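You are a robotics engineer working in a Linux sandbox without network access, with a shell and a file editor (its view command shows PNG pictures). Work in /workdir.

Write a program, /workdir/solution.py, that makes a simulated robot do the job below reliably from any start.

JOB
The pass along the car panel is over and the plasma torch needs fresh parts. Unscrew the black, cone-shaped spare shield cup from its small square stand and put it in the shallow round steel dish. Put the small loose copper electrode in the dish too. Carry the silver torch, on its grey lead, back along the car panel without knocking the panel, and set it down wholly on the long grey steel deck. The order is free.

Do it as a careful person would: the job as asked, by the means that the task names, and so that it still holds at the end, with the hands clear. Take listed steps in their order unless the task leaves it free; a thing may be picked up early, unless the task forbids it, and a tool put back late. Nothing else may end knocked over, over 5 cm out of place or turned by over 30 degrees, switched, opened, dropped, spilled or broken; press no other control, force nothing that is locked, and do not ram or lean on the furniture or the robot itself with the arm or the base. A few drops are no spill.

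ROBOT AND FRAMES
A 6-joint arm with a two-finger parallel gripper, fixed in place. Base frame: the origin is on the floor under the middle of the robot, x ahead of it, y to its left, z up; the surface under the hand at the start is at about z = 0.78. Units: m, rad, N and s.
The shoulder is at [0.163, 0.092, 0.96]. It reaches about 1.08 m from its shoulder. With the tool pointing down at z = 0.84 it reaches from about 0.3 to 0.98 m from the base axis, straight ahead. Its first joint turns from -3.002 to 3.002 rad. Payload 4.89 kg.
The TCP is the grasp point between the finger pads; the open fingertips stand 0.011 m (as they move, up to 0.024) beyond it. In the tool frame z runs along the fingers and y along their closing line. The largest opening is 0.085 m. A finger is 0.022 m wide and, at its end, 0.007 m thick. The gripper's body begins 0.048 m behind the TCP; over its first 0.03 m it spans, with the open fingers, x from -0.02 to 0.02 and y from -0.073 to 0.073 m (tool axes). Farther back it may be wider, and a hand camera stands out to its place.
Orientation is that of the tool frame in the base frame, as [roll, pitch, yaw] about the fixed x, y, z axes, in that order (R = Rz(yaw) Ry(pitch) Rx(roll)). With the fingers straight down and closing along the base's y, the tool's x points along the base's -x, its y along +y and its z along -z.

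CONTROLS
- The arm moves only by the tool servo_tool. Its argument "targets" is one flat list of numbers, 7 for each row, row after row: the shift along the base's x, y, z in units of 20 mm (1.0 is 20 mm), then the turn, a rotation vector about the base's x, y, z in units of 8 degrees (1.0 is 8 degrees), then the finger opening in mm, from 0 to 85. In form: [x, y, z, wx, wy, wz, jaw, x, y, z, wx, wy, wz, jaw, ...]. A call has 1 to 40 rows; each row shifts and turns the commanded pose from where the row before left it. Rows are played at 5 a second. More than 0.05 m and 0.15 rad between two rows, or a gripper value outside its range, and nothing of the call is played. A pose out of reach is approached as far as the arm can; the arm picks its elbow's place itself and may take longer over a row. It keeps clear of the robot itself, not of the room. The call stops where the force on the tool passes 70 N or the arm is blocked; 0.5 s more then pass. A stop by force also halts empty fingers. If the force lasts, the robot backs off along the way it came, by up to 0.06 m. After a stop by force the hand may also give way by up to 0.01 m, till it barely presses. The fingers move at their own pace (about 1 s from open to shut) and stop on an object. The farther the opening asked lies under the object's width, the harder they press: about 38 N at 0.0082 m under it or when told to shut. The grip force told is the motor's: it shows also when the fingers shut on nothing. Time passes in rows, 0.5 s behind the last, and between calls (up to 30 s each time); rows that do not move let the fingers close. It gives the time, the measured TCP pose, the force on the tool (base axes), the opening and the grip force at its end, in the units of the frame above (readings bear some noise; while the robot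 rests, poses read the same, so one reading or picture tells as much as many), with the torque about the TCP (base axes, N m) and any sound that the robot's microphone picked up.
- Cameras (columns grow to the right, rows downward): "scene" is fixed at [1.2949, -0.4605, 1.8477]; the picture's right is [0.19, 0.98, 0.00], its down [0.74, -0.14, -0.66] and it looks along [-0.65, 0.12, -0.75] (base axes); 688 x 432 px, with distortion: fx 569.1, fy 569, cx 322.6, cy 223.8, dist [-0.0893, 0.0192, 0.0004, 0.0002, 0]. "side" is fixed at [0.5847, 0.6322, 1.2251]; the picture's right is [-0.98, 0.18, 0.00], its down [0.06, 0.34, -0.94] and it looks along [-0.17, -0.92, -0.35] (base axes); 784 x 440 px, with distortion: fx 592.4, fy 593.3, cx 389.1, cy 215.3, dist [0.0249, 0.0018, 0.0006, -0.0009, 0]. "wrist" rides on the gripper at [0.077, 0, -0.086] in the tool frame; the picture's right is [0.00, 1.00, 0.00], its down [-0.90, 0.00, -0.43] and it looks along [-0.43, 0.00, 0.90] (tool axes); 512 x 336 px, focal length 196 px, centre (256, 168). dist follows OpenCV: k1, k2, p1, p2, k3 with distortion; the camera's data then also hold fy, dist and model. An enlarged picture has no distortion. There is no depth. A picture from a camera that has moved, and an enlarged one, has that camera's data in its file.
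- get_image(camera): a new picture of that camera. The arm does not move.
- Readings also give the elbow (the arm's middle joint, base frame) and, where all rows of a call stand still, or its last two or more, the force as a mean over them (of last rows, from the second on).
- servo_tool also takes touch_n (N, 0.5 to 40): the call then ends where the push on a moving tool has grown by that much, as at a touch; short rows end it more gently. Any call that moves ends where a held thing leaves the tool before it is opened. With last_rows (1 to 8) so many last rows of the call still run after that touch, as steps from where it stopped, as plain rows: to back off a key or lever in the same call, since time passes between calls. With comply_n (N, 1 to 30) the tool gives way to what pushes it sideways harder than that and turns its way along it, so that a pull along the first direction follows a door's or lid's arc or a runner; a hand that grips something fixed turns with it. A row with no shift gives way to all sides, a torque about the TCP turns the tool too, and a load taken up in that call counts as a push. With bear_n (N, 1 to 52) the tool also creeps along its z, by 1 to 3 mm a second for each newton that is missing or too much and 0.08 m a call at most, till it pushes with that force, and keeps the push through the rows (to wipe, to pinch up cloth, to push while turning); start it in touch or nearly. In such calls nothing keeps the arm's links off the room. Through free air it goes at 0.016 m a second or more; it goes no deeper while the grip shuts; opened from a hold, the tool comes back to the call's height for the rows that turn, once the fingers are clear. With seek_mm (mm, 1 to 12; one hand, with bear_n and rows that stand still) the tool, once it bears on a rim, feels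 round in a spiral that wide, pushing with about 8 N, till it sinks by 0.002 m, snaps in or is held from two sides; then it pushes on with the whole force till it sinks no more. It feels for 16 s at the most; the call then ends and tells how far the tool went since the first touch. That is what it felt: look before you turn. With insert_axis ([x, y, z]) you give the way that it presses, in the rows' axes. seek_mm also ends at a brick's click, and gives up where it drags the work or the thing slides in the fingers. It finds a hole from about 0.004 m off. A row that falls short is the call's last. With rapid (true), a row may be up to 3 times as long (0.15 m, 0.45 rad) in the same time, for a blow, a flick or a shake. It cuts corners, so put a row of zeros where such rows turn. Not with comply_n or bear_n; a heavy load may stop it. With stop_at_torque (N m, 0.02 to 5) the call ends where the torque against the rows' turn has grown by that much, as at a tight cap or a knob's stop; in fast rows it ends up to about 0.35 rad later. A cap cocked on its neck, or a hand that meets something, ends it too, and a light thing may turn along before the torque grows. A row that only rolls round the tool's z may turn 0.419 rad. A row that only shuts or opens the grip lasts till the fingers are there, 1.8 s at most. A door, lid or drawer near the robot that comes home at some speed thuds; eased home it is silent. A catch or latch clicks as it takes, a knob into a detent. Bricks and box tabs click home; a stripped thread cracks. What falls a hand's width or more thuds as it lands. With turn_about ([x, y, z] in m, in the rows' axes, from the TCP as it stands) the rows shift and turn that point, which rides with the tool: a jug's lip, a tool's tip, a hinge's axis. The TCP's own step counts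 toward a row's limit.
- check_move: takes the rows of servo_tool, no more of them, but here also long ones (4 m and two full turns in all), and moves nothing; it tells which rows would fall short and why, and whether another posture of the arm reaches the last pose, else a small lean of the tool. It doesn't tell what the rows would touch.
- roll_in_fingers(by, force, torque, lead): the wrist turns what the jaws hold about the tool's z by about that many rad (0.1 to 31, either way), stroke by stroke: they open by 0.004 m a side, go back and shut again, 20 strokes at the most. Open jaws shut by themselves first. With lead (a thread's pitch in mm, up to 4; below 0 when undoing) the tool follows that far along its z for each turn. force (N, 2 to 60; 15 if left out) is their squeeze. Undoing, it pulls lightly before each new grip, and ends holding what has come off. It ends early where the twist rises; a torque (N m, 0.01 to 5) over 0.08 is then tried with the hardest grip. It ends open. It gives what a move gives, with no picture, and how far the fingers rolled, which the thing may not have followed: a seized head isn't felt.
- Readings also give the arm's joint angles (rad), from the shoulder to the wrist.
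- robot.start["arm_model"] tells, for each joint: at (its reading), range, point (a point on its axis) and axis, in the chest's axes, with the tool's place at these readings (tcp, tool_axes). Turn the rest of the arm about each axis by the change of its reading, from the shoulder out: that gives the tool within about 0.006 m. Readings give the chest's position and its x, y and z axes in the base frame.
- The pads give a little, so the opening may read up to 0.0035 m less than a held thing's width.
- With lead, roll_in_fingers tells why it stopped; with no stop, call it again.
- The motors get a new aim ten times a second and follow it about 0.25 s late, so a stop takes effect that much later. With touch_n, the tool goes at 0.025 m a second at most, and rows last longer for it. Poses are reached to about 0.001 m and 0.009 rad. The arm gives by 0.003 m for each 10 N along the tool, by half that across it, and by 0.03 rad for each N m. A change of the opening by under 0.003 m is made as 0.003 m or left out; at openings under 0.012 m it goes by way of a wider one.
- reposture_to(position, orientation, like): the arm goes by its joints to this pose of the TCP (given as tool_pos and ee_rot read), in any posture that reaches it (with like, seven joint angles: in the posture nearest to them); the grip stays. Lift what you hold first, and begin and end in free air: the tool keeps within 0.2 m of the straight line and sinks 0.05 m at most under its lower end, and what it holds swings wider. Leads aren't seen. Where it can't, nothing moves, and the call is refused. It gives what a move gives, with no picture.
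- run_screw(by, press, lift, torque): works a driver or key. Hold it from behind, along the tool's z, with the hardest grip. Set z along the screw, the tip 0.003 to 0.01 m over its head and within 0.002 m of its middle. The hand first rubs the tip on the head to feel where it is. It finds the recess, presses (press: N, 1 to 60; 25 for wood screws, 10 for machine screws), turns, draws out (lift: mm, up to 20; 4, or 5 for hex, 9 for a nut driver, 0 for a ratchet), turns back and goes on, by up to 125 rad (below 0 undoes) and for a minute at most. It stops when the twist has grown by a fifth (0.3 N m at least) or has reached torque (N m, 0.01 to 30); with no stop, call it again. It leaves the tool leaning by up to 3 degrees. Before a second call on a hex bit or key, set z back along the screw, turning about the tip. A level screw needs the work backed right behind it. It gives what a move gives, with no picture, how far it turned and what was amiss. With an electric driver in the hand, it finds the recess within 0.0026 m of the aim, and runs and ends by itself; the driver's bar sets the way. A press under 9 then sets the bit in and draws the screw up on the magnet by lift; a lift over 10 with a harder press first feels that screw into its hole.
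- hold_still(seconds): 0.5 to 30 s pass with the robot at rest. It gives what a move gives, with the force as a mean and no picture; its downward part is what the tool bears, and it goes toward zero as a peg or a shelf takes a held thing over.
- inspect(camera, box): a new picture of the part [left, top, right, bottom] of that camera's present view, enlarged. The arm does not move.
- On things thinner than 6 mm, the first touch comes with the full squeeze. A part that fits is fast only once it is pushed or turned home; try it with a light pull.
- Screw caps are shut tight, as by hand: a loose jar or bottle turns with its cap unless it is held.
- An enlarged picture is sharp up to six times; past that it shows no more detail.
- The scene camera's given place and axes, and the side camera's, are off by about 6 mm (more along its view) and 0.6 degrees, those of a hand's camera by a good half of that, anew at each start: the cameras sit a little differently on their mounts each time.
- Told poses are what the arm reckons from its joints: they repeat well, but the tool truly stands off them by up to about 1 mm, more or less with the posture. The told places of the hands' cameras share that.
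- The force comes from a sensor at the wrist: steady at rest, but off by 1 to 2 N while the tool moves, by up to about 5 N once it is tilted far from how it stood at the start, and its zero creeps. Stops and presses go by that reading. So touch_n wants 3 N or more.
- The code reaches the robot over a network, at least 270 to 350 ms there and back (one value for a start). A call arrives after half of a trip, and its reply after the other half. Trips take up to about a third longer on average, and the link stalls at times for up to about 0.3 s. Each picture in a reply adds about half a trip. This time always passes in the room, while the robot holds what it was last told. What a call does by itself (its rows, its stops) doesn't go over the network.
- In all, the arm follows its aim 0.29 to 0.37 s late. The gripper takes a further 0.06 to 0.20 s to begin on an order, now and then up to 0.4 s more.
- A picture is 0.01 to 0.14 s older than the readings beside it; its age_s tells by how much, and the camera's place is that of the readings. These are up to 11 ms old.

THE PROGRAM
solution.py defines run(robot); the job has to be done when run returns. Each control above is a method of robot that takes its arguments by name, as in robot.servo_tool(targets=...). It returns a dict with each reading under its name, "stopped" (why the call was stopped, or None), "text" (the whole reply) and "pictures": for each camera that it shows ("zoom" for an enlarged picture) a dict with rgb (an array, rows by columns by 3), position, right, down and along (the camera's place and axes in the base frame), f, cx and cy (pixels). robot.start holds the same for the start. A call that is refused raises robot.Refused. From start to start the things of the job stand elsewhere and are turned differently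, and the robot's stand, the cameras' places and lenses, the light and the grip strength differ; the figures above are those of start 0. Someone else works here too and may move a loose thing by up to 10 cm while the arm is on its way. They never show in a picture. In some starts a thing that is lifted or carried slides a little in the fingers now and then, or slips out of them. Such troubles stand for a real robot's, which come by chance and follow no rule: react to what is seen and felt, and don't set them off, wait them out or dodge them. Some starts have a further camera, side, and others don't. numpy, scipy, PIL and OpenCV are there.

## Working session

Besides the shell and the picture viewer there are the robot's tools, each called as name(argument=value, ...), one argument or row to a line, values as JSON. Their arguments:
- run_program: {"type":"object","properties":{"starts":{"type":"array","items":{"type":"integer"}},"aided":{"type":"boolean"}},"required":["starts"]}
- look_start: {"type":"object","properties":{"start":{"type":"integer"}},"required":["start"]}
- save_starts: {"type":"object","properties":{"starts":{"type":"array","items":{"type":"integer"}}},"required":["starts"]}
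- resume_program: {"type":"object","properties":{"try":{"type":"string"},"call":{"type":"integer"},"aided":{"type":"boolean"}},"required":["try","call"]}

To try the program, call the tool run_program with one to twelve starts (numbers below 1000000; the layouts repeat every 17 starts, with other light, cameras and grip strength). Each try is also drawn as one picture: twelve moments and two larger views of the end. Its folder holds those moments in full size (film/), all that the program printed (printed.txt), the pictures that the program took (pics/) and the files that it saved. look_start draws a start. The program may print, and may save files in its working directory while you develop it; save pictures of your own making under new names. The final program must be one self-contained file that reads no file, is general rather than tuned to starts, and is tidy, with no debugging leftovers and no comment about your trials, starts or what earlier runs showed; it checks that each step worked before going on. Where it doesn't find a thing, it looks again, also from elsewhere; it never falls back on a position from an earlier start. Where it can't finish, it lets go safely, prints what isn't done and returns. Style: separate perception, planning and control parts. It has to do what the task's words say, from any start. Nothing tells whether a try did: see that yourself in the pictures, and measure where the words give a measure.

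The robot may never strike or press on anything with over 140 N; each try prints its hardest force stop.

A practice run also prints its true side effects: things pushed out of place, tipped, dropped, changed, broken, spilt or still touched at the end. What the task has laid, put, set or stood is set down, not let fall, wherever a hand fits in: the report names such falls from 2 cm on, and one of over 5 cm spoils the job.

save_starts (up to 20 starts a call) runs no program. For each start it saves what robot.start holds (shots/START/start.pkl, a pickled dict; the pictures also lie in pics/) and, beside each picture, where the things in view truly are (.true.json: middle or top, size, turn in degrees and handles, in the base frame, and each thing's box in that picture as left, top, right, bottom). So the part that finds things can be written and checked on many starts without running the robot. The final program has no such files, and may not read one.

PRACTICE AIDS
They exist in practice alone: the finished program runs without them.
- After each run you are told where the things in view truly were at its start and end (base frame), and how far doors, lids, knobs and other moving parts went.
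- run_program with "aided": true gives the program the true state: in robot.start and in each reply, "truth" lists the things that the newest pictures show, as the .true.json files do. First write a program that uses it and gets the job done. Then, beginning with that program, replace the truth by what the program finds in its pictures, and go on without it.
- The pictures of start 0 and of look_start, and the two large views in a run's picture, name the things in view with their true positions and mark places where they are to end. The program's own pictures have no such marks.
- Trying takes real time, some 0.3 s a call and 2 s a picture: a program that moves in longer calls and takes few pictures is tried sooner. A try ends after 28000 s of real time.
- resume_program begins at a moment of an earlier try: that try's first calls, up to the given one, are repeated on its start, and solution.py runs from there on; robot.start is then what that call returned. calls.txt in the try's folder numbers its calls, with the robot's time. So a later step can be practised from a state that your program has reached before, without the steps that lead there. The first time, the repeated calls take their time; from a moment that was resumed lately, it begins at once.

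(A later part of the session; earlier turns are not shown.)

```bash
cd /workdir && wc -l src/*; sed -n 1,62p runs/013_start0/log.txt | cut -c1-190; echo; sed -n '/move_electrode/,$p' runs/013_start5/log.txt | sed -n 1,16p | cut -c1-190; grep -B12 -A6 "set the torch" runs/013_start5/log.txt | cut -c1-190
```

```text
   50 src/a_head.py
  120 src/b_view.py
  129 src/c_deck.py
  138 src/d_outline.py
  144 src/e_parts.py
   91 src/f_scene.py
  134 src/g_plan.py
  136 src/h_arm.py
  425 src/i_job.py
 1367 total
   0.0 survey
   1.3    . 2  (0.323,-0.064,1.1499) h-180 [-0.3, -0.7, 0.6] tz 0.0 gap 0.085 0.1 
   5.0    . 13  (0.198,-0.532,1.1502) h100 [-0.6, -1.3, 1.0] tz 0.0 gap 0.085 0.0 
   5.0    pic 1 get_image
   7.6    . 5  (0.281,-0.355,1.1502) h120 [0.0, -0.6, -0.2] tz 0.02 gap 0.085 0.1 
   7.6    pic 2 get_image
  10.3    . 5  (0.298,-0.161,1.1500) h140 [-0.4, -0.7, 0.8] tz 0.02 gap 0.085 0.1 
  10.3    pic 3 get_image
  13.4    . 7  (0.225,0.070,1.1501) h165 [0.0, 0.1, 0.6] tz -0.01 gap 0.085 0.0 
  13.4    pic 4 get_image
  16.5    . 8  (0.020,0.275,1.1504) h-165 [-0.4, -0.4, 1.7] tz 0.0 gap 0.085 0.0 
  16.5    pic 5 get_image
  16.5   fit_deck_edges (-0.006,0.188,0.0000) -45.0 0.85 0.6s
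  16.5   find_torch (0.346,-0.522,0.0000) a43 s0.53 err3.1 [true (0.350,-0.500,0.8710) y133.0 t90] 12.0s
  33.8    . 11  (0.423,0.152,1.1502) h-135 [-0.5, 0.3, 0.7] tz -0.02 gap 0.085 0.2 
  35.0    . 1  (0.424,0.152,1.1400) h-135 [-0.4, -1.2, 1.4] tz 0.0 gap 0.085 0.1 
  35.0    pic 6 get_image
  38.0    . 7  (0.154,0.152,1.1400) h-135 [-1.0, -0.8, 1.6] tz 0.01 gap 0.085 0.1 
  38.0    pic 7 get_image
  38.0   fit_deck_edges (-0.005,0.191,0.0000) -45.5 0.85 0.9s
  38.0   find_dish (0.044,0.167,0.0000) a0 s0.64 err2.7 [true (0.042,0.168,0.8010) y-135.0 t0] 0.1s
  38.0   find_cup (0.239,0.172,0.8320) up s0.59 err1.2 [true (0.240,0.172,0.8400) y135.0 t0] 0.9s
  38.0   find_stand (0.241,0.172,0.0000) a46 s0.67 err0.9 [true (0.240,0.172,0.7970) y135.0 t0] 0.0s
  38.0   find_electrode (0.474,0.175,0.7860) a-13 s0.59 err2.9 [true (0.472,0.173,0.7850) y-92.0 t2] 0.0s
  38.0   find_clutter (159, 4) 0.1s
  38.0 move_electrode
  38.0   plan_electrode_grasp (0.474,0.175,0.8055) h167 0.0s
  43.4    . 9  (0.474,0.175,1.1404) h168 [0.0, -0.9, 0.6] tz -0.01 gap 0.085 0.0 
  45.6    . 6  (0.475,0.175,0.9202) h168 [-0.1, -0.6, 0.9] tz 0.02 gap 0.085 0.1 
  45.6    pic 8 inspect
  45.6   find_electrode (0.473,0.174,0.7860) a-2 s0.95 err1.1 [true (0.472,0.173,0.7850) y-92.0 t2] 0.0s
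  45.6   plan_electrode_grasp (0.473,0.174,0.8055) h178 0.0s
  48.3    . 2  (0.474,0.174,0.9202) h178 [-0.1, -0.3, 0.0] tz 0.01 gap 0.0406 0.1 
  53.0    . 3 {'touch_n': 6} (0.473,0.174,0.8303) h178 [0.0, -0.9, 1.6] tz 0.01 gap 0.0406 0.1 
  53.0    pic 9 inspect
  53.0   find_electrode None 0.0s
  53.0 search electrode
  55.5    . 5  (0.473,0.174,0.9999) h178 [-0.1, -0.4, 0.5] tz -0.01 gap 0.0406 0.1 
  55.5    pic 10 get_image
  55.5   find_electrode (0.472,0.171,0.7860) a-12 s0.72 err1.6 [true (0.472,0.173,0.7850) y-92.0 t2] 0.0s
  55.5   plan_electrode_grasp (0.472,0.171,0.8055) h168 0.0s
  57.6    . 2  (0.472,0.172,0.9999) h168 [0.0, -0.2, 1.0] tz -0.01 gap 0.0406 0.0 
  59.2    . 2  (0.472,0.171,0.9202) h168 [0.4, -0.3, 1.3] tz 0.01 gap 0.0406 0.0 
  59.2    pic 11 inspect
  59.2   find_electrode (0.473,0.173,0.7860) a-2 s0.95 err0.9 [true (0.472,0.173,0.7850) y-92.0 t2] 0.0s
  59.2   plan_electrode_grasp (0.473,0.173,0.8055) h178 0.0s
  61.3    . 2  (0.473,0.173,0.9200) h178 [-0.1, -0.2, 0.6] tz 0.01 gap 0.0406 0.0 
  65.9    . 3 {'touch_n': 6} (0.473,0.173,0.8304) h178 [0.7, -0.5, 1.7] tz 0.01 gap 0.0406 0.2 
  65.9    pic 12 inspect
  65.9   find_electrode None 0.0s
  65.9 search electrode
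  68.6    . 5  (0.472,0.173,1.0000) h178 [-0.2, -1.1, 0.5] tz -0.01 gap 0.0406 0.0 
  68.6    pic 13 get_image
  68.6   find_electrode (0.471,0.171,0.7860) a-5 s0.74 err2.5 [true (0.472,0.173,0.7850) y-92.0 t2] 0.0s
  68.6   plan_electrode_grasp (0.471,0.171,0.8055) h175 0.0s
  70.4    . 1  (0.471,0.171,0.9995) h175 [-0.5, -1.0, 0.9] tz 0.0 gap 0.0406 0.1 
  71.9    . 2  (0.472,0.171,0.9203) h175 [-0.1, -0.8, 0.6] tz 0.01 gap 0.0406 0.1 
  71.9    pic 14 inspect
  71.9   find_electrode (0.473,0.174,0.7860) a-2 s0.94 err1.0 [true (0.472,0.173,0.7850) y-92.0 t2] 0.0s
  71.9   plan_electrode_grasp (0.473,0.174,0.8055) h178 0.0s
  73.8    . 1  (0.473,0.173,0.9204) h178 [0.2, -1.0, 1.5] tz 0.0 gap 0.0406 0.0 
  78.4    . 3 {'touch_n': 6} (0.473,0.174,0.8303) h178 [-0.2, -0.6, 1.5] tz 0.02 gap 0.0406 0.0 

  39.5 move_electrode
  39.5   plan_electrode_grasp (0.505,0.215,0.8055) h80 0.0s
  46.4    . 20  (0.429,0.201,1.1386) h111 [-0.3, 0.2, -0.7] tz 0.04 gap 0.0851 0.0 ['out of reach, approached as far as the arm can: row 16 (row 16: joint ']
  46.4 PRINT While trying to put the electrode in the dish: the hand stopped short: out of reach.
  46.4 let_go
  48.0    . 3  (0.429,0.201,1.1389) h111 [-0.43, 0.28, 0.03] tz 0.03 gap 0.0851 0.0 
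  49.1    . 4  (0.428,0.200,1.1420) h111 [0.1, 0.0, -0.3] tz 0.04 gap 0.0851 0.1 ['out of reach, approached as far as the arm can: row 1 (row 1: joint 3 ']
  49.1 PRINT Could not draw back: the hand stopped short: out of reach
  49.1 move_electrode
  49.1   plan_electrode_grasp (0.505,0.215,0.8055) h80 0.0s
  50.3    . 5  (0.429,0.200,1.1410) h110 [0.0, -0.2, -0.3] tz 0.02 gap 0.0851 0.0 ['out of reach, approached as far as the arm can: row 1 (row 1: joint 3 ']
  50.3 PRINT While trying to put the electrode in the dish: the hand stopped short: out of reach.
  50.3 let_go
  51.9    . 3  (0.429,0.200,1.1411) h110 [0.16, -0.14, -0.17] tz 0.02 gap 0.0851 0.0 
  53.1    . 4  (0.428,0.200,1.1443) h110 [-0.1, -0.1, -0.4] tz 0.04 gap 0.0851 0.0 ['out of reach, approached as far as the arm can: row 1 (row 1: joint 3 ']
  53.1 PRINT Could not draw back: the hand stopped short: out of reach
 247.6 set_torch_down
 254.2    . 24 {'touch_n': 10} (0.440,0.159,0.9521) h41 [-3.5, 0.2, -15.0] tz -0.61 gap 0.036 44.0 ['stopped in row 20: the force on the tool changed by as much as was ask']
 256.0    . 4  (0.441,0.158,0.9519) h41 [-4.96, 0.66, -7.32] tz -0.62 gap 0.036 43.8 
 257.8    . 4  (0.440,0.158,0.9519) h41 [-4.73, -0.01, -5.43] tz -0.64 gap 0.036 43.9 
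 259.6    . 4  (0.440,0.158,0.9519) h41 [-5.85, -0.31, -3.65] tz -0.58 gap 0.036 44.1 
 262.7    . 3  (0.440,0.158,0.9524) h40 [-1.22, 0.54, -2.61] tz 0.0 gap 0.0703 0.1 
 264.7    . 3  (0.440,0.158,0.9524) h40 [-0.31, 0.46, 0.03] tz 0.0 gap 0.0851 0.1 
 267.2    . 7  (0.440,0.159,1.0557) h42 [-0.3, 0.0, 0.1] tz 0.02 gap 0.0851 0.1 
 268.7    . 3  (0.440,0.159,1.0556) h42 [-0.11, -0.03, -0.23] tz 0.03 gap 0.0851 0.0 
 268.7 check_torch
 270.3    . 2  (0.440,0.159,1.1207) h42 [0.0, -0.2, -0.1] tz 0.03 gap 0.0851 0.0 
 273.1    . 13  (0.441,0.201,1.1188) h97 [0.1, -0.3, -0.2] tz 0.04 gap 0.0851 0.0 ['out of reach, approached as far as the arm can: row 9 (row 9: joint 3 ']
 273.1 PRINT While trying to set the torch on the deck: the hand stopped short: out of reach.
 273.1 let_go
 274.7    . 3  (0.441,0.201,1.1189) h97 [0.13, -0.23, -0.28] tz 0.04 gap 0.0851 0.1 
 275.9    . 4  (0.439,0.200,1.1260) h97 [0.1, 0.0, -0.3] tz 0.05 gap 0.0851 0.2 ['out of reach, approached as far as the arm can: row 1 (row 1: joint 3 ']
 275.9 PRINT Could not draw back: the hand stopped short: out of reach
 275.9 move_torch
 275.9 check_torch
```

```bash
cd /workdir && sed -n '/move_cup/,/PRINT/p' runs/013_start20/log.txt | sed -n 1,175p | grep -v "pic " | cut -c1-170
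```

```text
 639.6 move_cup
 639.6 locate_cup
 642.2    . 8  (0.234,0.099,0.9201) h-179 [1.4, -0.3, 0.8] tz 0.0 gap 0.0852 0.1 
 642.2   find_cup (0.238,0.101,0.8320) up s0.74 err4.0 [true (0.240,0.098,0.8400) y135.0 t0] 0.3s
 642.2   find_stand (0.238,0.101,0.0000) a46 s0.72 err4.0 [true (0.240,0.098,0.7970) y135.0 t0] 0.0s
 648.9    . 25  (0.234,0.099,0.9199) h1 [1.3, -0.5, 0.7] tz 0.0 gap 0.0852 0.0 
 648.9   find_cup (0.243,0.095,0.8320) up s0.72 err4.0 [true (0.240,0.098,0.8400) y135.0 t0] 0.1s
 648.9   find_stand (0.244,0.094,0.0000) a46 s0.75 err5.5 [true (0.240,0.098,0.7970) y135.0 t0] 0.0s
 648.9 grip_cup
 651.2    . 1  (0.240,0.098,0.9200) h1 [0.4, -0.4, 0.4] tz 0.02 gap 0.0724 0.2 
 655.6    . 3 {'touch_n': 6} (0.240,0.098,0.8326) h1 [1.0, -0.5, 0.7] tz -0.01 gap 0.0724 0.0 
 656.9    . 2  (0.240,0.098,0.8328) h1 [1.02, -0.5, 0.68] tz -0.01 gap 0.0724 0.0 
 656.9   find_cup (0.247,0.100,0.8320) up s0.51 err6.7 [true (0.240,0.098,0.8400) y135.0 t0] 0.1s
 659.6    . 3  (0.240,0.098,0.8329) h1 [0.97, -0.4, 0.8] tz 0.0 gap 0.0496 34.3 
 662.0    . 8 {'bear_n': 40} (0.241,0.099,0.8284) h1 [-2.87, 3.97, 30.84] tz 0.18 gap 0.0496 34.9 
 666.5    . 18 {'bear_n': 40} (0.241,0.098,0.8295) h-71 [-4.7, 3.3, 40.9] tz -0.04 gap 0.0496 33.8 
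 668.2    . 4  (0.242,0.098,0.8298) h-71 [2.96, -0.3, 3.85] tz 0.01 gap 0.0496 34.0 
 669.9    . 4  (0.241,0.098,0.8298) h-71 [2.12, -1.04, 0.41] tz 0.01 gap 0.0496 33.9 
 671.9    . 3  (0.240,0.098,0.8300) h-71 [0.78, -0.26, 0.59] tz -0.01 gap 0.0716 0.0 
 672.9    . 1  (0.241,0.098,0.8446) h-71 [0.8, 0.2, -0.6] tz -0.01 gap 0.0716 0.1 
 672.9 grip_cup
 681.6    . 39  (0.241,0.097,0.8443) h1 [0.5, -0.2, 0.2] tz -0.01 gap 0.0716 0.1 
 683.0    . 1 {'touch_n': 6} (0.240,0.098,0.8334) h1 [0.8, -0.1, 0.8] tz 0.02 gap 0.0716 0.1 
 684.2    . 2  (0.240,0.098,0.8335) h1 [0.75, -0.34, 0.61] tz 0.02 gap 0.0716 0.0 
 684.2   find_cup (0.246,0.098,0.8320) up s0.51 err5.1 [true (0.240,0.098,0.8410) y62.0 t0] 0.1s
 686.9    . 3  (0.240,0.098,0.8337) h1 [0.4, -0.34, 2.02] tz 0.02 gap 0.05 34.4 
 689.4    . 8 {'bear_n': 6} (0.240,0.098,0.8336) h1 [-0.43, 0.09, 5.5] tz 0.02 gap 0.05 34.1 
 694.0    . 19 {'bear_n': 6} (0.240,0.099,0.8346) h-67 [-0.2, 0.6, 5.2] tz -0.01 gap 0.05 34.2 
 695.7    . 4  (0.240,0.099,0.8346) h-67 [-0.23, 0.15, 3.29] tz 0.0 gap 0.05 34.1 
 695.7 comes_off
 697.4    . 4  (0.240,0.098,0.8475) h-67 [0.6, -0.5, -1.5] tz -0.01 gap 0.05 33.6 
 698.9    . 3  (0.240,0.098,0.8473) h-67 [0.67, -0.41, -1.33] tz -0.01 gap 0.05 34.4 
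 700.4    . 3  (0.240,0.098,0.8696) h-67 [0.8, -0.2, -1.1] tz 0.01 gap 0.05 34.3 
 702.1    . 4  (0.203,0.115,0.8695) h-67 [0.3, -0.2, -0.6] tz -0.01 gap 0.05 33.7 
 702.1   find_stand (0.239,0.095,0.0000) a44 s0.77 err4.0 [true (0.240,0.099,0.7970) y135.0 t0] 0.1s
 702.1 put_in_dish
 702.1   plan_drop (0.271,0.334,0.8235) h-67 0.0s
 704.5    . 5  (0.209,0.164,0.8716) h-67 [-0.2, -0.2, -0.6] tz 0.0 gap 0.05 34.0 
 706.4    . 5  (0.214,0.213,0.8710) h-67 [0.9, -0.5, 0.0] tz -0.01 gap 0.05 34.7 
 708.3    . 5  (0.220,0.262,0.8719) h-67 [-0.1, -0.4, -0.3] tz 0.0 gap 0.05 34.5 
 710.1    . 5  (0.225,0.312,0.8715) h-67 [0.6, -0.7, -1.1] tz 0.01 gap 0.05 34.2 
 711.8    . 4  (0.230,0.352,0.8716) h-67 [1.0, -0.8, -0.6] tz 0.01 gap 0.05 34.6 
 711.8   find_dish (0.275,0.327,0.0000) a0 s0.64 err5.0 [true (0.279,0.330,0.8010) y-40.0 t0] 0.0s
 711.8   plan_drop (0.275,0.327,0.8235) h-67 0.0s
 714.2    . 5  (0.274,0.327,0.8713) h-67 [0.3, -0.5, -0.4] tz -0.01 gap 0.05 34.3 
 718.7    . 19 {'touch_n': 4} (0.274,0.328,0.8239) h-67 [0.9, -0.1, 1.3] tz 0.0 gap 0.05 33.7 ['stopped in row 18: the force on the tool changed by as much as was ask']
 720.4    . 3  (0.274,0.328,0.8239) h-67 [0.59, -0.23, 0.88] tz 0.01 gap 0.066 0.1 
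 723.1    . 9  (0.274,0.328,0.9599) h-67 [0.8, 0.0, -0.3] tz 0.0 gap 0.066 0.1 
 724.9    . 3  (0.274,0.328,0.9598) h-67 [0.87, -0.09, -0.13] tz 0.0 gap 0.0852 0.0 
 724.9 check_dish
 726.0    . 1  (0.238,0.342,0.9604) h-67 [0.8, -0.1, 0.0] tz -0.02 gap 0.0852 0.2 
 726.0   find_dish (0.275,0.327,0.0000) a0 s0.80 err5.0 [true (0.279,0.330,0.8010) y-40.0 t0] 0.0s
 726.0   find_cup (0.272,0.324,0.8230) up s0.73 err5.1 [true (0.274,0.329,0.8310) y-6.0 t0] 0.6s
 726.0   find_electrode None 0.0s
 731.0    . 13  (0.289,0.364,0.9602) h-157 [0.2, 0.3, 0.5] tz 0.0 gap 0.0852 0.1 
 731.0   find_dish (0.272,0.333,0.0000) a0 s0.77 err7.1 [true (0.279,0.330,0.8010) y-40.0 t0] 0.0s
 731.0   find_electrode None 0.0s
 731.0 move_torch
 733.8    . 5  (0.289,0.364,1.1398) h-157 [0.2, -0.1, -0.4] tz 0.0 gap 0.0852 0.0 
 736.2    . 7  (0.415,0.157,1.1395) h-136 [0.4, 0.1, 0.9] tz 0.01 gap 0.0852 0.0 
 739.0    . 7  (0.144,0.159,1.1402) h-136 [1.4, 0.1, 0.3] tz -0.01 gap 0.0852 0.0 
 739.0   find_dish (0.271,0.334,0.0000) a0 s0.67 err8.5 [true (0.279,0.330,0.8010) y-40.0 t0] 0.2s
 739.0   find_stand (0.234,0.099,0.0000) a46 s0.82 err5.3 [true (0.240,0.099,0.7970) y135.0 t0] 0.1s
 739.0   find_clutter (280, 4) 0.0s
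 739.0 check_torch
 744.9    . 17  (0.354,-0.447,1.1403) h132 [0.8, 0.3, 0.8] tz 0.0 gap 0.0852 0.0 
 746.8    . 1  (0.354,-0.448,1.1205) h132 [0.7, -0.8, 0.8] tz 0.01 gap 0.0852 0.0 
 748.7    . 2  (0.350,-0.519,1.1204) h132 [0.4, -0.1, 0.9] tz 0.02 gap 0.0852 0.1 
 748.7   find_torch (0.350,-0.518,0.0000) a43 s0.67 err2.4 [true (0.350,-0.500,0.8710) y133.0 t90] 3.0s
 755.6    . 12  (0.350,-0.518,1.0430) h43 [0.5, 0.2, 0.2] tz -0.02 gap 0.07 0.0 
 755.6   find_block (0.354,-0.522,0.9620) a43 s0.84 err4.4 [true (0.350,-0.500,0.8710) y133.0 t90] 0.0s
 757.4    . 2  (0.352,-0.520,0.9964) h43 [0.4, -0.5, 0.7] tz 0.02 gap 0.07 0.1 
 760.5    . 2 {'touch_n': 6} (0.352,-0.520,0.9419) h43 [0.1, -0.5, 1.2] tz 0.03 gap 0.07 0.1 
 760.5   plan_torch_route (0.320,-0.468,0.0180) (0.321,-0.346,0.0180) (0.323,-0.194,0.0180) (0.323,-0.164,0.0560) (0.384,-0.054,0.0560) (0.445,0.080,0.0560) (0.446,0.165,
 760.5 grip_torch
 761.8    . 2  (0.352,-0.521,0.9421) h43 [0.2, -0.17, 1.31] tz 0.04 gap 0.07 0.1 
 764.1    . 3  (0.351,-0.521,0.9423) h43 [-1.02, 1.09, 1.48] tz 0.11 gap 0.036 34.5 
 764.1   find_block (0.354,-0.521,0.9623) a43 s0.82 err2.7 [true (0.352,-0.500,0.8710) y133.0 t90] 1.1s
 767.1    . 3  (0.352,-0.521,0.9628) h43 [-2.4, 1.9, 5.6] tz -0.09 gap 0.036 11.8 
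 767.1   find_block (0.355,-0.522,0.9608) a43 s0.90 err3.8 [true (0.353,-0.500,0.8710) y132.0 t90] 0.9s
 767.1 set_torch_down
 770.0    . 11 {'touch_n': 10} (0.352,-0.521,0.9629) h42 [0.6, 1.4, -3.6] tz -0.08 gap 0.036 34.5 ['stopped in row 4: the force on the tool changed by as much as was aske
 771.7    . 4  (0.352,-0.520,0.9632) h43 [0.6, 0.64, -2.93] tz -0.15 gap 0.036 34.1 
 774.0    . 3  (0.352,-0.520,0.9632) h43 [0.08, 0.82, -0.52] tz 0.01 gap 0.0448 0.0 
 775.7    . 1 {'touch_n': 6} (0.352,-0.520,0.9405) h43 [1.0, -0.1, 0.9] tz 0.05 gap 0.0448 0.1 
 775.7 grip_torch
 777.0    . 2  (0.352,-0.520,0.9405) h43 [0.85, 0.0, 0.91] tz 0.05 gap 0.0448 0.0 
 778.9    . 3  (0.352,-0.520,0.9406) h43 [0.53, 0.23, 1.11] tz 0.01 gap 0.036 35.1 
 778.9   find_block (0.355,-0.519,0.9626) a43 s0.77 err3.7 [true (0.353,-0.500,0.8710) y132.0 t90] 1.1s
 781.9    . 3  (0.351,-0.521,0.9592) h43 [-1.1, -0.3, -13.9] tz -0.21 gap 0.036 34.9 
 785.3    . 2 {'touch_n': 25} (0.322,-0.468,0.9609) h43 [-0.3, -1.7, -15.3] tz 0.12 gap 0.0356 34.6 
 785.3   find_block (0.325,-0.471,0.9809) a43 s0.71 err6.3 [true (0.323,-0.444,0.8920) y133.0 t87] 1.3s
 792.8    . 4 {'touch_n': 25} (0.321,-0.346,0.9604) h43 [-0.3, -0.5, -14.9] tz 0.13 gap 0.0356 34.6 
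 792.8   find_block (0.324,-0.350,0.9784) a43 s0.77 err7.5 [true (0.322,-0.322,0.8910) y133.0 t87] 1.2s
 801.4    . 4 {'touch_n': 25} (0.322,-0.195,0.9588) h43 [-0.9, -1.6, -16.3] tz 0.11 gap 0.0356 35.3 
 801.4   find_block (0.325,-0.197,0.9788) a43 s0.85 err7.0 [true (0.323,-0.170,0.8900) y133.0 t87] 1.4s
 806.1    . 2 {'touch_n': 25} (0.323,-0.164,0.9987) h43 [-1.1, -1.9, -17.5] tz 0.1 gap 0.0356 34.7 
 806.1   find_block (0.326,-0.169,1.0167) a43 s0.81 err11.1 [true (0.325,-0.137,0.9300) y133.0 t85] 1.1s
 813.5    . 4 {'touch_n': 25} (0.383,-0.054,0.9970) h42 [-3.0, 1.2, -17.6] tz -0.41 gap 0.036 34.9 
 813.5   find_block (0.388,-0.062,1.0130) a46 s0.71 err14.4 [true (0.383,-0.028,0.9280) y131.0 t84] 1.1s
 822.0    . 4 {'touch_n': 25} (0.445,0.079,0.9996) h42 [-6.4, -0.5, -17.3] tz -0.86 gap 0.0364 34.7 
 822.0   find_block (0.450,0.076,1.0176) a42 s0.83 err7.1 [true (0.445,0.101,0.9290) y131.0 t88] 1.0s
 827.8    . 3 {'touch_n': 25} (0.445,0.165,0.9979) h43 [-6.3, -0.2, -17.3] tz -0.89 gap 0.0364 34.8 
 827.8   find_block (0.449,0.162,1.0139) a43 s0.86 err5.5 [true (0.446,0.186,0.9240) y131.0 t89] 1.3s
 827.8 set_torch_down
 833.8    . 22 {'touch_n': 10} (0.445,0.167,0.9543) h42 [-3.3, -0.4, -14.5] tz -0.66 gap 0.0364 35.2 ['stopped in row 18: the force on the tool changed by as much as was 
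 835.5    . 4  (0.445,0.168,0.9524) h42 [-3.02, 1.57, -8.25] tz -0.64 gap 0.0364 34.9 
 837.1    . 4  (0.445,0.168,0.9515) h42 [-2.91, 2.3, -4.77] tz -0.65 gap 0.0364 35.3 
 838.8    . 4  (0.444,0.168,0.9509) h42 [-2.49, 2.82, -4.1] tz -0.66 gap 0.0364 34.6 
 840.5    . 4  (0.444,0.168,0.9503) h42 [-2.56, 2.93, -4.06] tz -0.65 gap 0.0364 34.7 
 842.2    . 4  (0.444,0.167,0.9502) h42 [-3.64, 2.28, -3.59] tz -0.61 gap 0.0364 34.9 
 845.2    . 3  (0.443,0.167,0.9508) h41 [-0.26, 0.14, -1.39] tz -0.01 gap 0.0708 0.0 
 847.1    . 3  (0.443,0.167,0.9508) h41 [0.64, 0.03, 0.71] tz -0.01 gap 0.0852 0.0 
 849.4    . 7  (0.445,0.167,1.0569) h43 [0.7, -0.4, 0.5] tz -0.03 gap 0.0852 0.2 
 850.9    . 3  (0.446,0.167,1.0567) h43 [0.9, -0.5, 0.36] tz -0.03 gap 0.0852 0.0 
 850.9 check_torch
 852.1    . 2  (0.446,0.167,1.1201) h43 [1.0, -0.5, 0.2] tz 0.0 gap 0.0852 0.0 
 855.6    . 13  (0.447,0.237,1.1203) h133 [0.3, -0.3, 0.8] tz 0.03 gap 0.0852 0.1 
 857.3    . 2  (0.445,0.167,1.1195) h133 [0.9, -1.1, 0.8] tz 0.01 gap 0.0852 0.0 
 857.3   find_torch (0.430,0.157,0.0000) a31 s0.59 err4.4 [true (0.437,0.174,0.8720) y123.0 t90] 2.9s
 857.3 check_dish
 863.6    . 6  (0.313,0.333,1.1198) h133 [0.4, -0.4, 0.6] tz -0.03 gap 0.0852 0.0 
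 866.1    . 4  (0.312,0.334,0.9603) h133 [1.2, -0.3, 1.0] tz 0.01 gap 0.0852 0.0 
 866.1   find_dish (0.279,0.336,0.0000) a0 s0.77 err5.6 [true (0.279,0.330,0.8010) y-40.0 t0] 0.0s
 866.1   find_cup (0.275,0.331,0.8230) up s0.83 err2.7 [true (0.274,0.329,0.8310) y-6.0 t0] 0.4s
 866.1   find_electrode None 0.0s
 871.0    . 13  (0.280,0.374,0.9596) h-137 [0.4, -0.4, 0.4] tz 0.02 gap 0.0852 0.0 
 871.0   find_dish (0.272,0.331,0.0000) a0 s0.79 err6.3 [true (0.279,0.330,0.8010) y-40.0 t0] 0.0s
 871.0   find_electrode None 0.0s
 871.0 move_electrode
 871.0 search electrode
 873.2    . 2  (0.280,0.375,1.0007) h-137 [0.5, -0.1, 0.2] tz -0.01 gap 0.0852 0.1 
 873.2   find_electrode (0.482,0.317,0.7860) a-71 s0.28 err205.7 [true (0.460,0.113,0.7850) y-32.0 t2] 0.0s
 873.2   plan_electrode_grasp (0.482,0.317,0.8055) h109 0.0s
 877.9    . 16  (0.480,0.317,0.9999) h109 [0.3, -0.2, 0.9] tz 0.0 gap 0.0852 0.1 
 879.2    . 2  (0.481,0.318,0.9211) h109 [0.4, 0.0, 1.0] tz 0.02 gap 0.0852 0.2 
 879.2   find_electrode (0.480,0.312,0.7860) a75 s0.49 err200.1 [true (0.460,0.113,0.7850) y-32.0 t2] 0.0s
 879.2   plan_electrode_grasp (0.480,0.312,0.8055) h75 0.0s
 881.6    . 5  (0.480,0.311,0.9212) h75 [0.9, -0.2, 0.6] tz 0.01 gap 0.0404 0.1 
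 885.9    . 3 {'touch_n': 6} (0.481,0.312,0.8468) h75 [2.1, 0.1, 3.3] tz -0.02 gap 0.0404 0.0 ['stopped in row 3: the force on the tool changed by as much as was aske']
 885.9 PRINT While trying to put the electrode in the dish: the hand stopped short: stopped in row 3: the force on the tool changed by as much as was asked; the commanded
```

```bash
cd /workdir && ls && wc -l src/*.py && cat dev/mk.sh && cat src/a_head.py src/b_view.py src/c_deck.py
```

```text
dev
pics
runs
shots
solution.py
src
start0
   50 src/a_head.py
  120 src/b_view.py
  129 src/c_deck.py
  138 src/d_outline.py
  144 src/e_parts.py
   91 src/f_scene.py
  134 src/g_plan.py
  136 src/h_arm.py
  425 src/i_job.py
 1367 total
#!/bin/bash
cd /workdir; cat src/[a-z]_*.py > solution.py; for f in "$@"; do cat dev/$f.py >> solution.py; done; python3 -c "import solution" && rm -rf __pycache__; wc -l solution.py
"""Unscrew the spare shield cup, put it and the electrode in the dish, and bring the torch to the deck."""
import itertools
from dataclasses import dataclass
from functools import cached_property

import cv2
import numpy as np
from scipy.optimize import minimize
from scipy.spatial.transform import Rotation

# ---------------------------------------------------------------------------------------------
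# Shapes of the things and of the hand (m)
# ---------------------------------------------------------------------------------------------
UP = np.array([0.0, 0.0, 1.0])
DECK_Z, DECK_WIDTH = 0.78, 0.39
DISH_RIM_R, DISH_RIM_Z = 0.074, DECK_Z + 0.04
DISH_FLOOR_R, DISH_FLOOR_Z = 0.0635, DECK_Z + 0.013
STAND_SIDE, STAND_TOP_Z, STAND_PEG_Z = 0.07, DECK_Z + 0.022, DECK_Z + 0.034
CUP_R, CUP_SKIRT, CUP_NECK, CUP_HEIGHT = 0.025, 0.02, 0.064, 0.075
CUP_NECK_R, CUP_TIP_R = 0.0088, 0.0043
ELECTRODE_R, ELECTRODE_LENGTH = 0.006, 0.024
# The torch is measured from the middle of the grip block on its post, forward along its barrel.
BLOCK_LENGTH, BLOCK_WIDTH, BLOCK_TOP_Z = 0.044, 0.036, DECK_Z + 0.182
POST_LENGTH, POST_WIDTH = 0.031, 0.022
TORCH_R, BARREL_R, BARREL_Z = 0.0295, 0.023, DECK_Z + 0.029
TORCH_REAR, SILVER_REAR, SILVER_FRONT, TORCH_NOSE = -0.09, -0.017, 0.102, 0.171
PALM = 0.048


def direction(angle):
    """Level unit vector at this angle from the base's x."""
    return np.array([np.cos(angle), np.sin(angle), 0.0])


def bearing(vector):
    return float(np.arctan2(vector[1], vector[0]))


def wrap(angle, period=2 * np.pi):
    return (angle + period / 2) % period - period / 2


def at_height(point, z):
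    return np.array([point[0], point[1], z])


def level_distance(a, b):
    return float(np.hypot(a[0] - b[0], a[1] - b[1]))


# ---------------------------------------------------------------------------------------------
# Perception: pictures
# ---------------------------------------------------------------------------------------------
def sample(image, pixels):
    """The image's values at a two-dimensional array of pixels."""
    pixels = pixels.astype(np.float32)
    return cv2.remap(image, pixels[..., 0], pixels[..., 1], cv2.INTER_LINEAR, borderMode=cv2.BORDER_REPLICATE)


class Grid:
    """A level raster about a centre; its columns run along `angle`, its rows a quarter turn on."""

    def __init__(self, centre, half, step, angle=0.0):
        self.centre, self.step, self.angle = at_height(centre, 0.0), step, angle
        self.axes = np.array([direction(angle), direction(angle + np.pi / 2)])
        self.middle = np.round(np.broadcast_to(half, 2) / step).astype(int)
        self.xs, self.ys = (np.arange(-n, n + 1) * step for n in self.middle)
        self.shape = (len(self.ys), len(self.xs))

    def points(self, z):
        return self.centre + self.xs[None, :, None] * self.axes[0] + self.ys[:, None, None] * self.axes[1] + z * UP

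    def point(self, column, row, z=0.0):
        return self.centre + (np.array([column, row]) - self.middle) * self.step @ self.axes + z * UP

    def cells(self, points):
        """Column and row, with fractions, of points in the base frame."""
        return (np.asarray(points) - self.centre) @ self.axes.T / self.step + self.middle


class View:
    """One picture with its camera. `hand` tells what hides part of a wrist picture."""

    # Below which slope of the view the hand begins, at the sides and in the middle, and how wide that middle is.
    HIDDEN = {"open": (0.09, 0.50, 0.24), "narrow": (0.06, 0.06, 0.24), "cup": (0.08, -0.13, 0.22)}

    def __init__(self, picture, hand=None):
        self.position = np.array(picture["position"], float)
        self.axes = np.array([picture["right"], picture["down"], picture["along"]], float)
        self.focal = np.array([picture["f"], picture.get("fy", picture["f"])], float)
        self.centre = np.array([picture["cx"], picture["cy"]], float) - 0.5
        self.dist = np.array(picture.get("dist", np.zeros(5)), float)
        self.hand = hand
        rgb = np.asarray(picture["rgb"], np.float32)
        self.size = np.array(rgb.shape[1::-1])
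        self.rgb = cv2.GaussianBlur(rgb * self._white_balance(rgb), (0, 0), 0.7)
        self.grey = self.rgb.mean(2)
        self.light = np.log(self.grey + 12)
        self._plans = {}

    @staticmethod
    def _white_balance(rgb):
        pixels = rgb[::3, ::3].reshape(-1, 3)
        pixels = pixels[(pixels.min(1) > 45) & (pixels.max(1) < 235)]
        if len(pixels) < 50:
            return np.ones(3, np.float32)
        return 1 / np.median(pixels / pixels.mean(1, keepdims=True), axis=0)

    def project(self, points):
        """Pixels of these points, and whether each is in the picture and not behind the hand."""
        local = (np.asarray(points, float) - self.position) @ self.axes.T
        depth = np.maximum(local[..., 2], 1e-3)
        x, y = local[..., 0] / depth, local[..., 1] / depth
        r2 = x * x + y * y
        seen = (local[..., 2] > 0.02) & (r2 < 3.0)
        if self.dist.any():
            k1, k2, p1, p2, k3 = self.dist
            seen &= r2 < 1.2
            gain = 1 + r2 * (k1 + r2 * (k2 + r2 * k3))
            x, y = x * gain + 2 * p1 * x * y + p2 * (r2 + 2 * x * x), y * gain + p1 * (r2 + 2 * y * y) + 2 * p2 * x * y
        pixels = np.clip(np.stack([x, y], -1) * self.focal + self.centre, -1e4, 1e4)
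        return pixels, seen & self.shows(pixels)

    def shows(self, pixels):
        inside = np.all((pixels >= 1) & (pixels <= self.size - 2), -1)
        if self.hand is None:
            return inside
        sides, middle, width = self.HIDDEN[self.hand]
        slopes = (pixels - self.centre) / self.focal
        return inside & (slopes[..., 1] < np.where(np.abs(slopes[..., 0]) < width, middle, sides))

    def on_level(self, pixels, z):
        """Where the rays through these pixels meet the level z."""
        matrix = np.array([[self.focal[0], 0, self.centre[0]], [0, self.focal[1], self.centre[1]], [0, 0, 1]])
        slopes = cv2.undistortPoints(np.asarray(pixels, float).reshape(-1, 1, 2), matrix, self.dist)[:, 0]
        rays = slopes @ self.axes[:2] + self.axes[2]
        return self.position + rays * (z - self.position[2]) / np.minimum(rays[:, 2:], -1e-3)

    def pixel_size(self, point):
        return float(np.linalg.norm(point - self.position) / self.focal[0])

    def plan(self, image, grid, z):
        """An image of this view as seen from straight above on the level z, and where it is known."""
        pixels, seen = self.project(grid.points(z))
        shrink = grid.step / self.pixel_size(at_height(grid.centre, z))
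        if shrink > 1.3:
            image = cv2.GaussianBlur(image, (0, 0), 0.4 * shrink)
        return sample(image, pixels), seen

    def slopes(self, grid, z):
        """Change of log brightness per cell of the plan, as complex numbers, and where it is known."""
        key = (grid, z)
        if key not in self._plans:
            light, seen = self.plan(self.light, grid, z)
            light = cv2.GaussianBlur(light, (0, 0), 0.7)
            slope = cv2.Sobel(light, cv2.CV_32F, 1, 0) / 8 + 1j * cv2.Sobel(light, cv2.CV_32F, 0, 1) / 8
            seen = cv2.erode(seen.astype(np.uint8), np.ones((3, 3), np.uint8)).astype(bool)
            self._plans[key] = (slope * seen, seen)
        return self._plans[key]

    @cached_property
    def copper(self):
        """0 to 1 for each pixel: orange, but not the yellow of brass."""
        red, green, blue = (self.rgb[..., i] for i in range(3))
        warmth = (red - blue) / (red + blue + 25)
        redness = (red - green) / np.maximum(red - blue, 1)
        bright = np.clip((red - 0.45 * np.median(self.grey)) / 15, 0, 1)
        return np.clip((warmth - 0.10) / 0.10, 0, 1) * np.clip((redness - 0.30) / 0.15, 0, 1) * bright


# ---------------------------------------------------------------------------------------------
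# Perception: the deck
# ---------------------------------------------------------------------------------------------
@dataclass
class Deck:
    """The deck's top. `end` is the middle of the end by the robot; `angle` runs from there along it."""
    end: np.ndarray
    angle: float
    length: float

    @property
    def along(self):
        return direction(self.angle)

    @property
    def across(self):
        return direction(self.angle + np.pi / 2)

    def point(self, along, across, z=DECK_Z):
        return at_height(self.end + along * self.along + across * self.across, z)

    def margin(self, points):
        """How far inside the deck's edges these points are."""
        offset = np.asarray(points) - self.end
        along, across = offset @ self.along, offset @ self.across
        return np.minimum(np.minimum(along, self.length - along), DECK_WIDTH / 2 - np.abs(across))


def plain_grey(views, grid):
    """From -1 to 1 for each cell at deck height: how plain and grey the views find it (0: unseen)."""
    total, count = np.zeros(grid.shape), np.zeros(grid.shape)
    for view in views:
        slope, seen = view.slopes(grid, DECK_Z)
        colour, _ = view.plan(view.rgb, grid, DECK_Z)
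        rough = cv2.blur((np.abs(slope) > 0.045).astype(np.float32), (7, 7))
        tint = cv2.blur(np.ptp(colour, axis=2) / (colour.mean(2) + 20), (5, 5))
        total += seen * np.where((rough < 0.08) & (tint < 0.13), 1.0, -1.5)
        count += seen
    return np.clip(total / np.maximum(count, 1), -1, 1).astype(np.float32)


def best_run(values):
    """For each row: the largest sum of neighbouring values, and the columns where that run begins and ends."""
    sums = np.cumsum(np.pad(values, ((0, 0), (1, 0))), axis=1)
    gains = sums - np.minimum.accumulate(sums, axis=1)
    last = gains.argmax(1)
    first = np.array([row[:n + 1].argmin() for row, n in zip(sums, last)])
    return gains.max(1), first, last


def find_deck(views):
    """The plain grey strip of the deck's width, or None."""
    grid = Grid([0.55, 0.0], 0.9, 0.006)
    plain = plain_grey(views, grid)
    inner, outer = int(DECK_WIDTH / grid.step) - 4, int(DECK_WIDTH / grid.step) + 10
    best = (0.0,)
    for angle in np.radians(np.arange(0, 180, 1.5)):
        turned = Grid(grid.centre, 0.9, grid.step, angle)
        cells = grid.cells(turned.points(0.0)).astype(np.float32)
        values = cv2.remap(plain, cells[..., 0], cells[..., 1], cv2.INTER_LINEAR)
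        inside, both = (cv2.boxFilter(values, -1, (1, n | 1), normalize=False) for n in (inner, outer))
        gains, first, last = best_run(inside - 1.5 * (both - inside))
        row = gains.argmax()
        if gains[row] > best[0]:
            best = (gains[row], turned.point(first[row], row), turned.point(last[row], row))
    if best[0] * grid.step ** 2 < 0.08:
        return None
    near, far = sorted(best[1:], key=np.linalg.norm)
    return fit_deck_edges(views, Deck(near, bearing(far - near), level_distance(near, far)))


def fit_deck_edges(views, deck):
    """The deck, shifted and turned onto the long edges and the end that the views show."""
    reach = min(deck.length, 0.8)
    best = (-1.0,)
    for angle in deck.angle + np.radians(np.arange(-3, 3.1, 0.5)):
        grid = Grid(deck.point(reach / 2, 0), (reach / 2 + 0.35, DECK_WIDTH / 2 + 0.04), 0.003, angle)
        edges, seen = 0, 0
        for view in views:
            slope, known = view.slopes(grid, DECK_Z)
            edges, seen = edges + (slope ** 2).real / (np.abs(slope) ** 2 + 0.03 ** 2), seen + known
        sides = np.abs(grid.xs) < reach / 2 - 0.03
        rows = -edges[:, sides].sum(1) / np.maximum(seen[:, sides].sum(1), sides.sum())
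        width = int(round(DECK_WIDTH / grid.step))
        rows = cv2.GaussianBlur(rows[:, None], (1, 0), 0, sigmaY=1.0)[:, 0]
        pairs = rows[:-width] + rows[width:]
        row = int(pairs.argmax())
        if pairs[row] > best[0]:
            strip = slice(row + 3, row + width - 2)
            columns = edges[strip].sum(0) / np.maximum(seen[strip].sum(0), width)
            column = int(np.where(grid.xs < 0.06 - reach / 2, columns, -1).argmax())
            best = (pairs[row], grid.point(column, row + width / 2), angle)
    return Deck(best[1], best[2], deck.length + float((deck.end - best[1]) @ deck.along))




def stands_out(view, grid, on_deck):
    """Where a view differs from the deck's smooth shading, and where it shows the deck's level."""
    light, seen = view.plan(view.light, grid, DECK_Z)
    colour, _ = view.plan(view.rgb, grid, DECK_Z)
    seen &= on_deck
    x, y = np.meshgrid(grid.xs, grid.ys)
    terms = np.stack([x ** i * y ** j for i in range(4) for j in range(4 - i)], -1)
    rest = light - np.median(light[seen]) if seen.any() else light
    for limit in (0.5, 0.35, 0.25):
        plain = seen & (np.abs(rest) < limit)
        rest = light - terms @ np.linalg.lstsq(terms[plain], light[plain], rcond=None)[0]
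    return (np.abs(rest) > 0.25) | (np.ptp(colour, axis=2) > 0.3 * (colour.mean(2) + 20)), seen


def find_clutter(views, deck, known):
    """Discs (x, y, radius, top) over whatever stands on the deck apart from the known discs."""
    grid = Grid(deck.point(deck.length / 2, 0), (deck.length / 2, DECK_WIDTH / 2), 0.005, deck.angle)
    points = grid.points(DECK_Z)
    on_deck = deck.margin(points) > 0.012
    odd, count = np.zeros(grid.shape), np.zeros(grid.shape)
    for view in views:
        differs, seen = stands_out(view, grid, on_deck)
        odd, count = odd + (differs & seen), count + seen
    taken = odd > 0.6 * count
    for x, y, radius in known:
        taken &= np.hypot(points[..., 0] - x, points[..., 1] - y) > radius
    taken = cv2.morphologyEx(taken.astype(np.uint8), cv2.MORPH_CLOSE, np.ones((3, 3), np.uint8))
    _, labels, stats, _ = cv2.connectedComponentsWithStats(taken)
    taken &= stats[labels, cv2.CC_STAT_AREA] >= 10
    bulky = cv2.dilate(cv2.erode(taken, np.ones((5, 5), np.uint8)), np.ones((9, 9), np.uint8))
    sizes = np.where(bulky[taken > 0, None], [0.01, DECK_Z + 0.07], [0.003, DECK_Z + 0.02])
    return np.column_stack([points[taken > 0, :2], sizes])
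```

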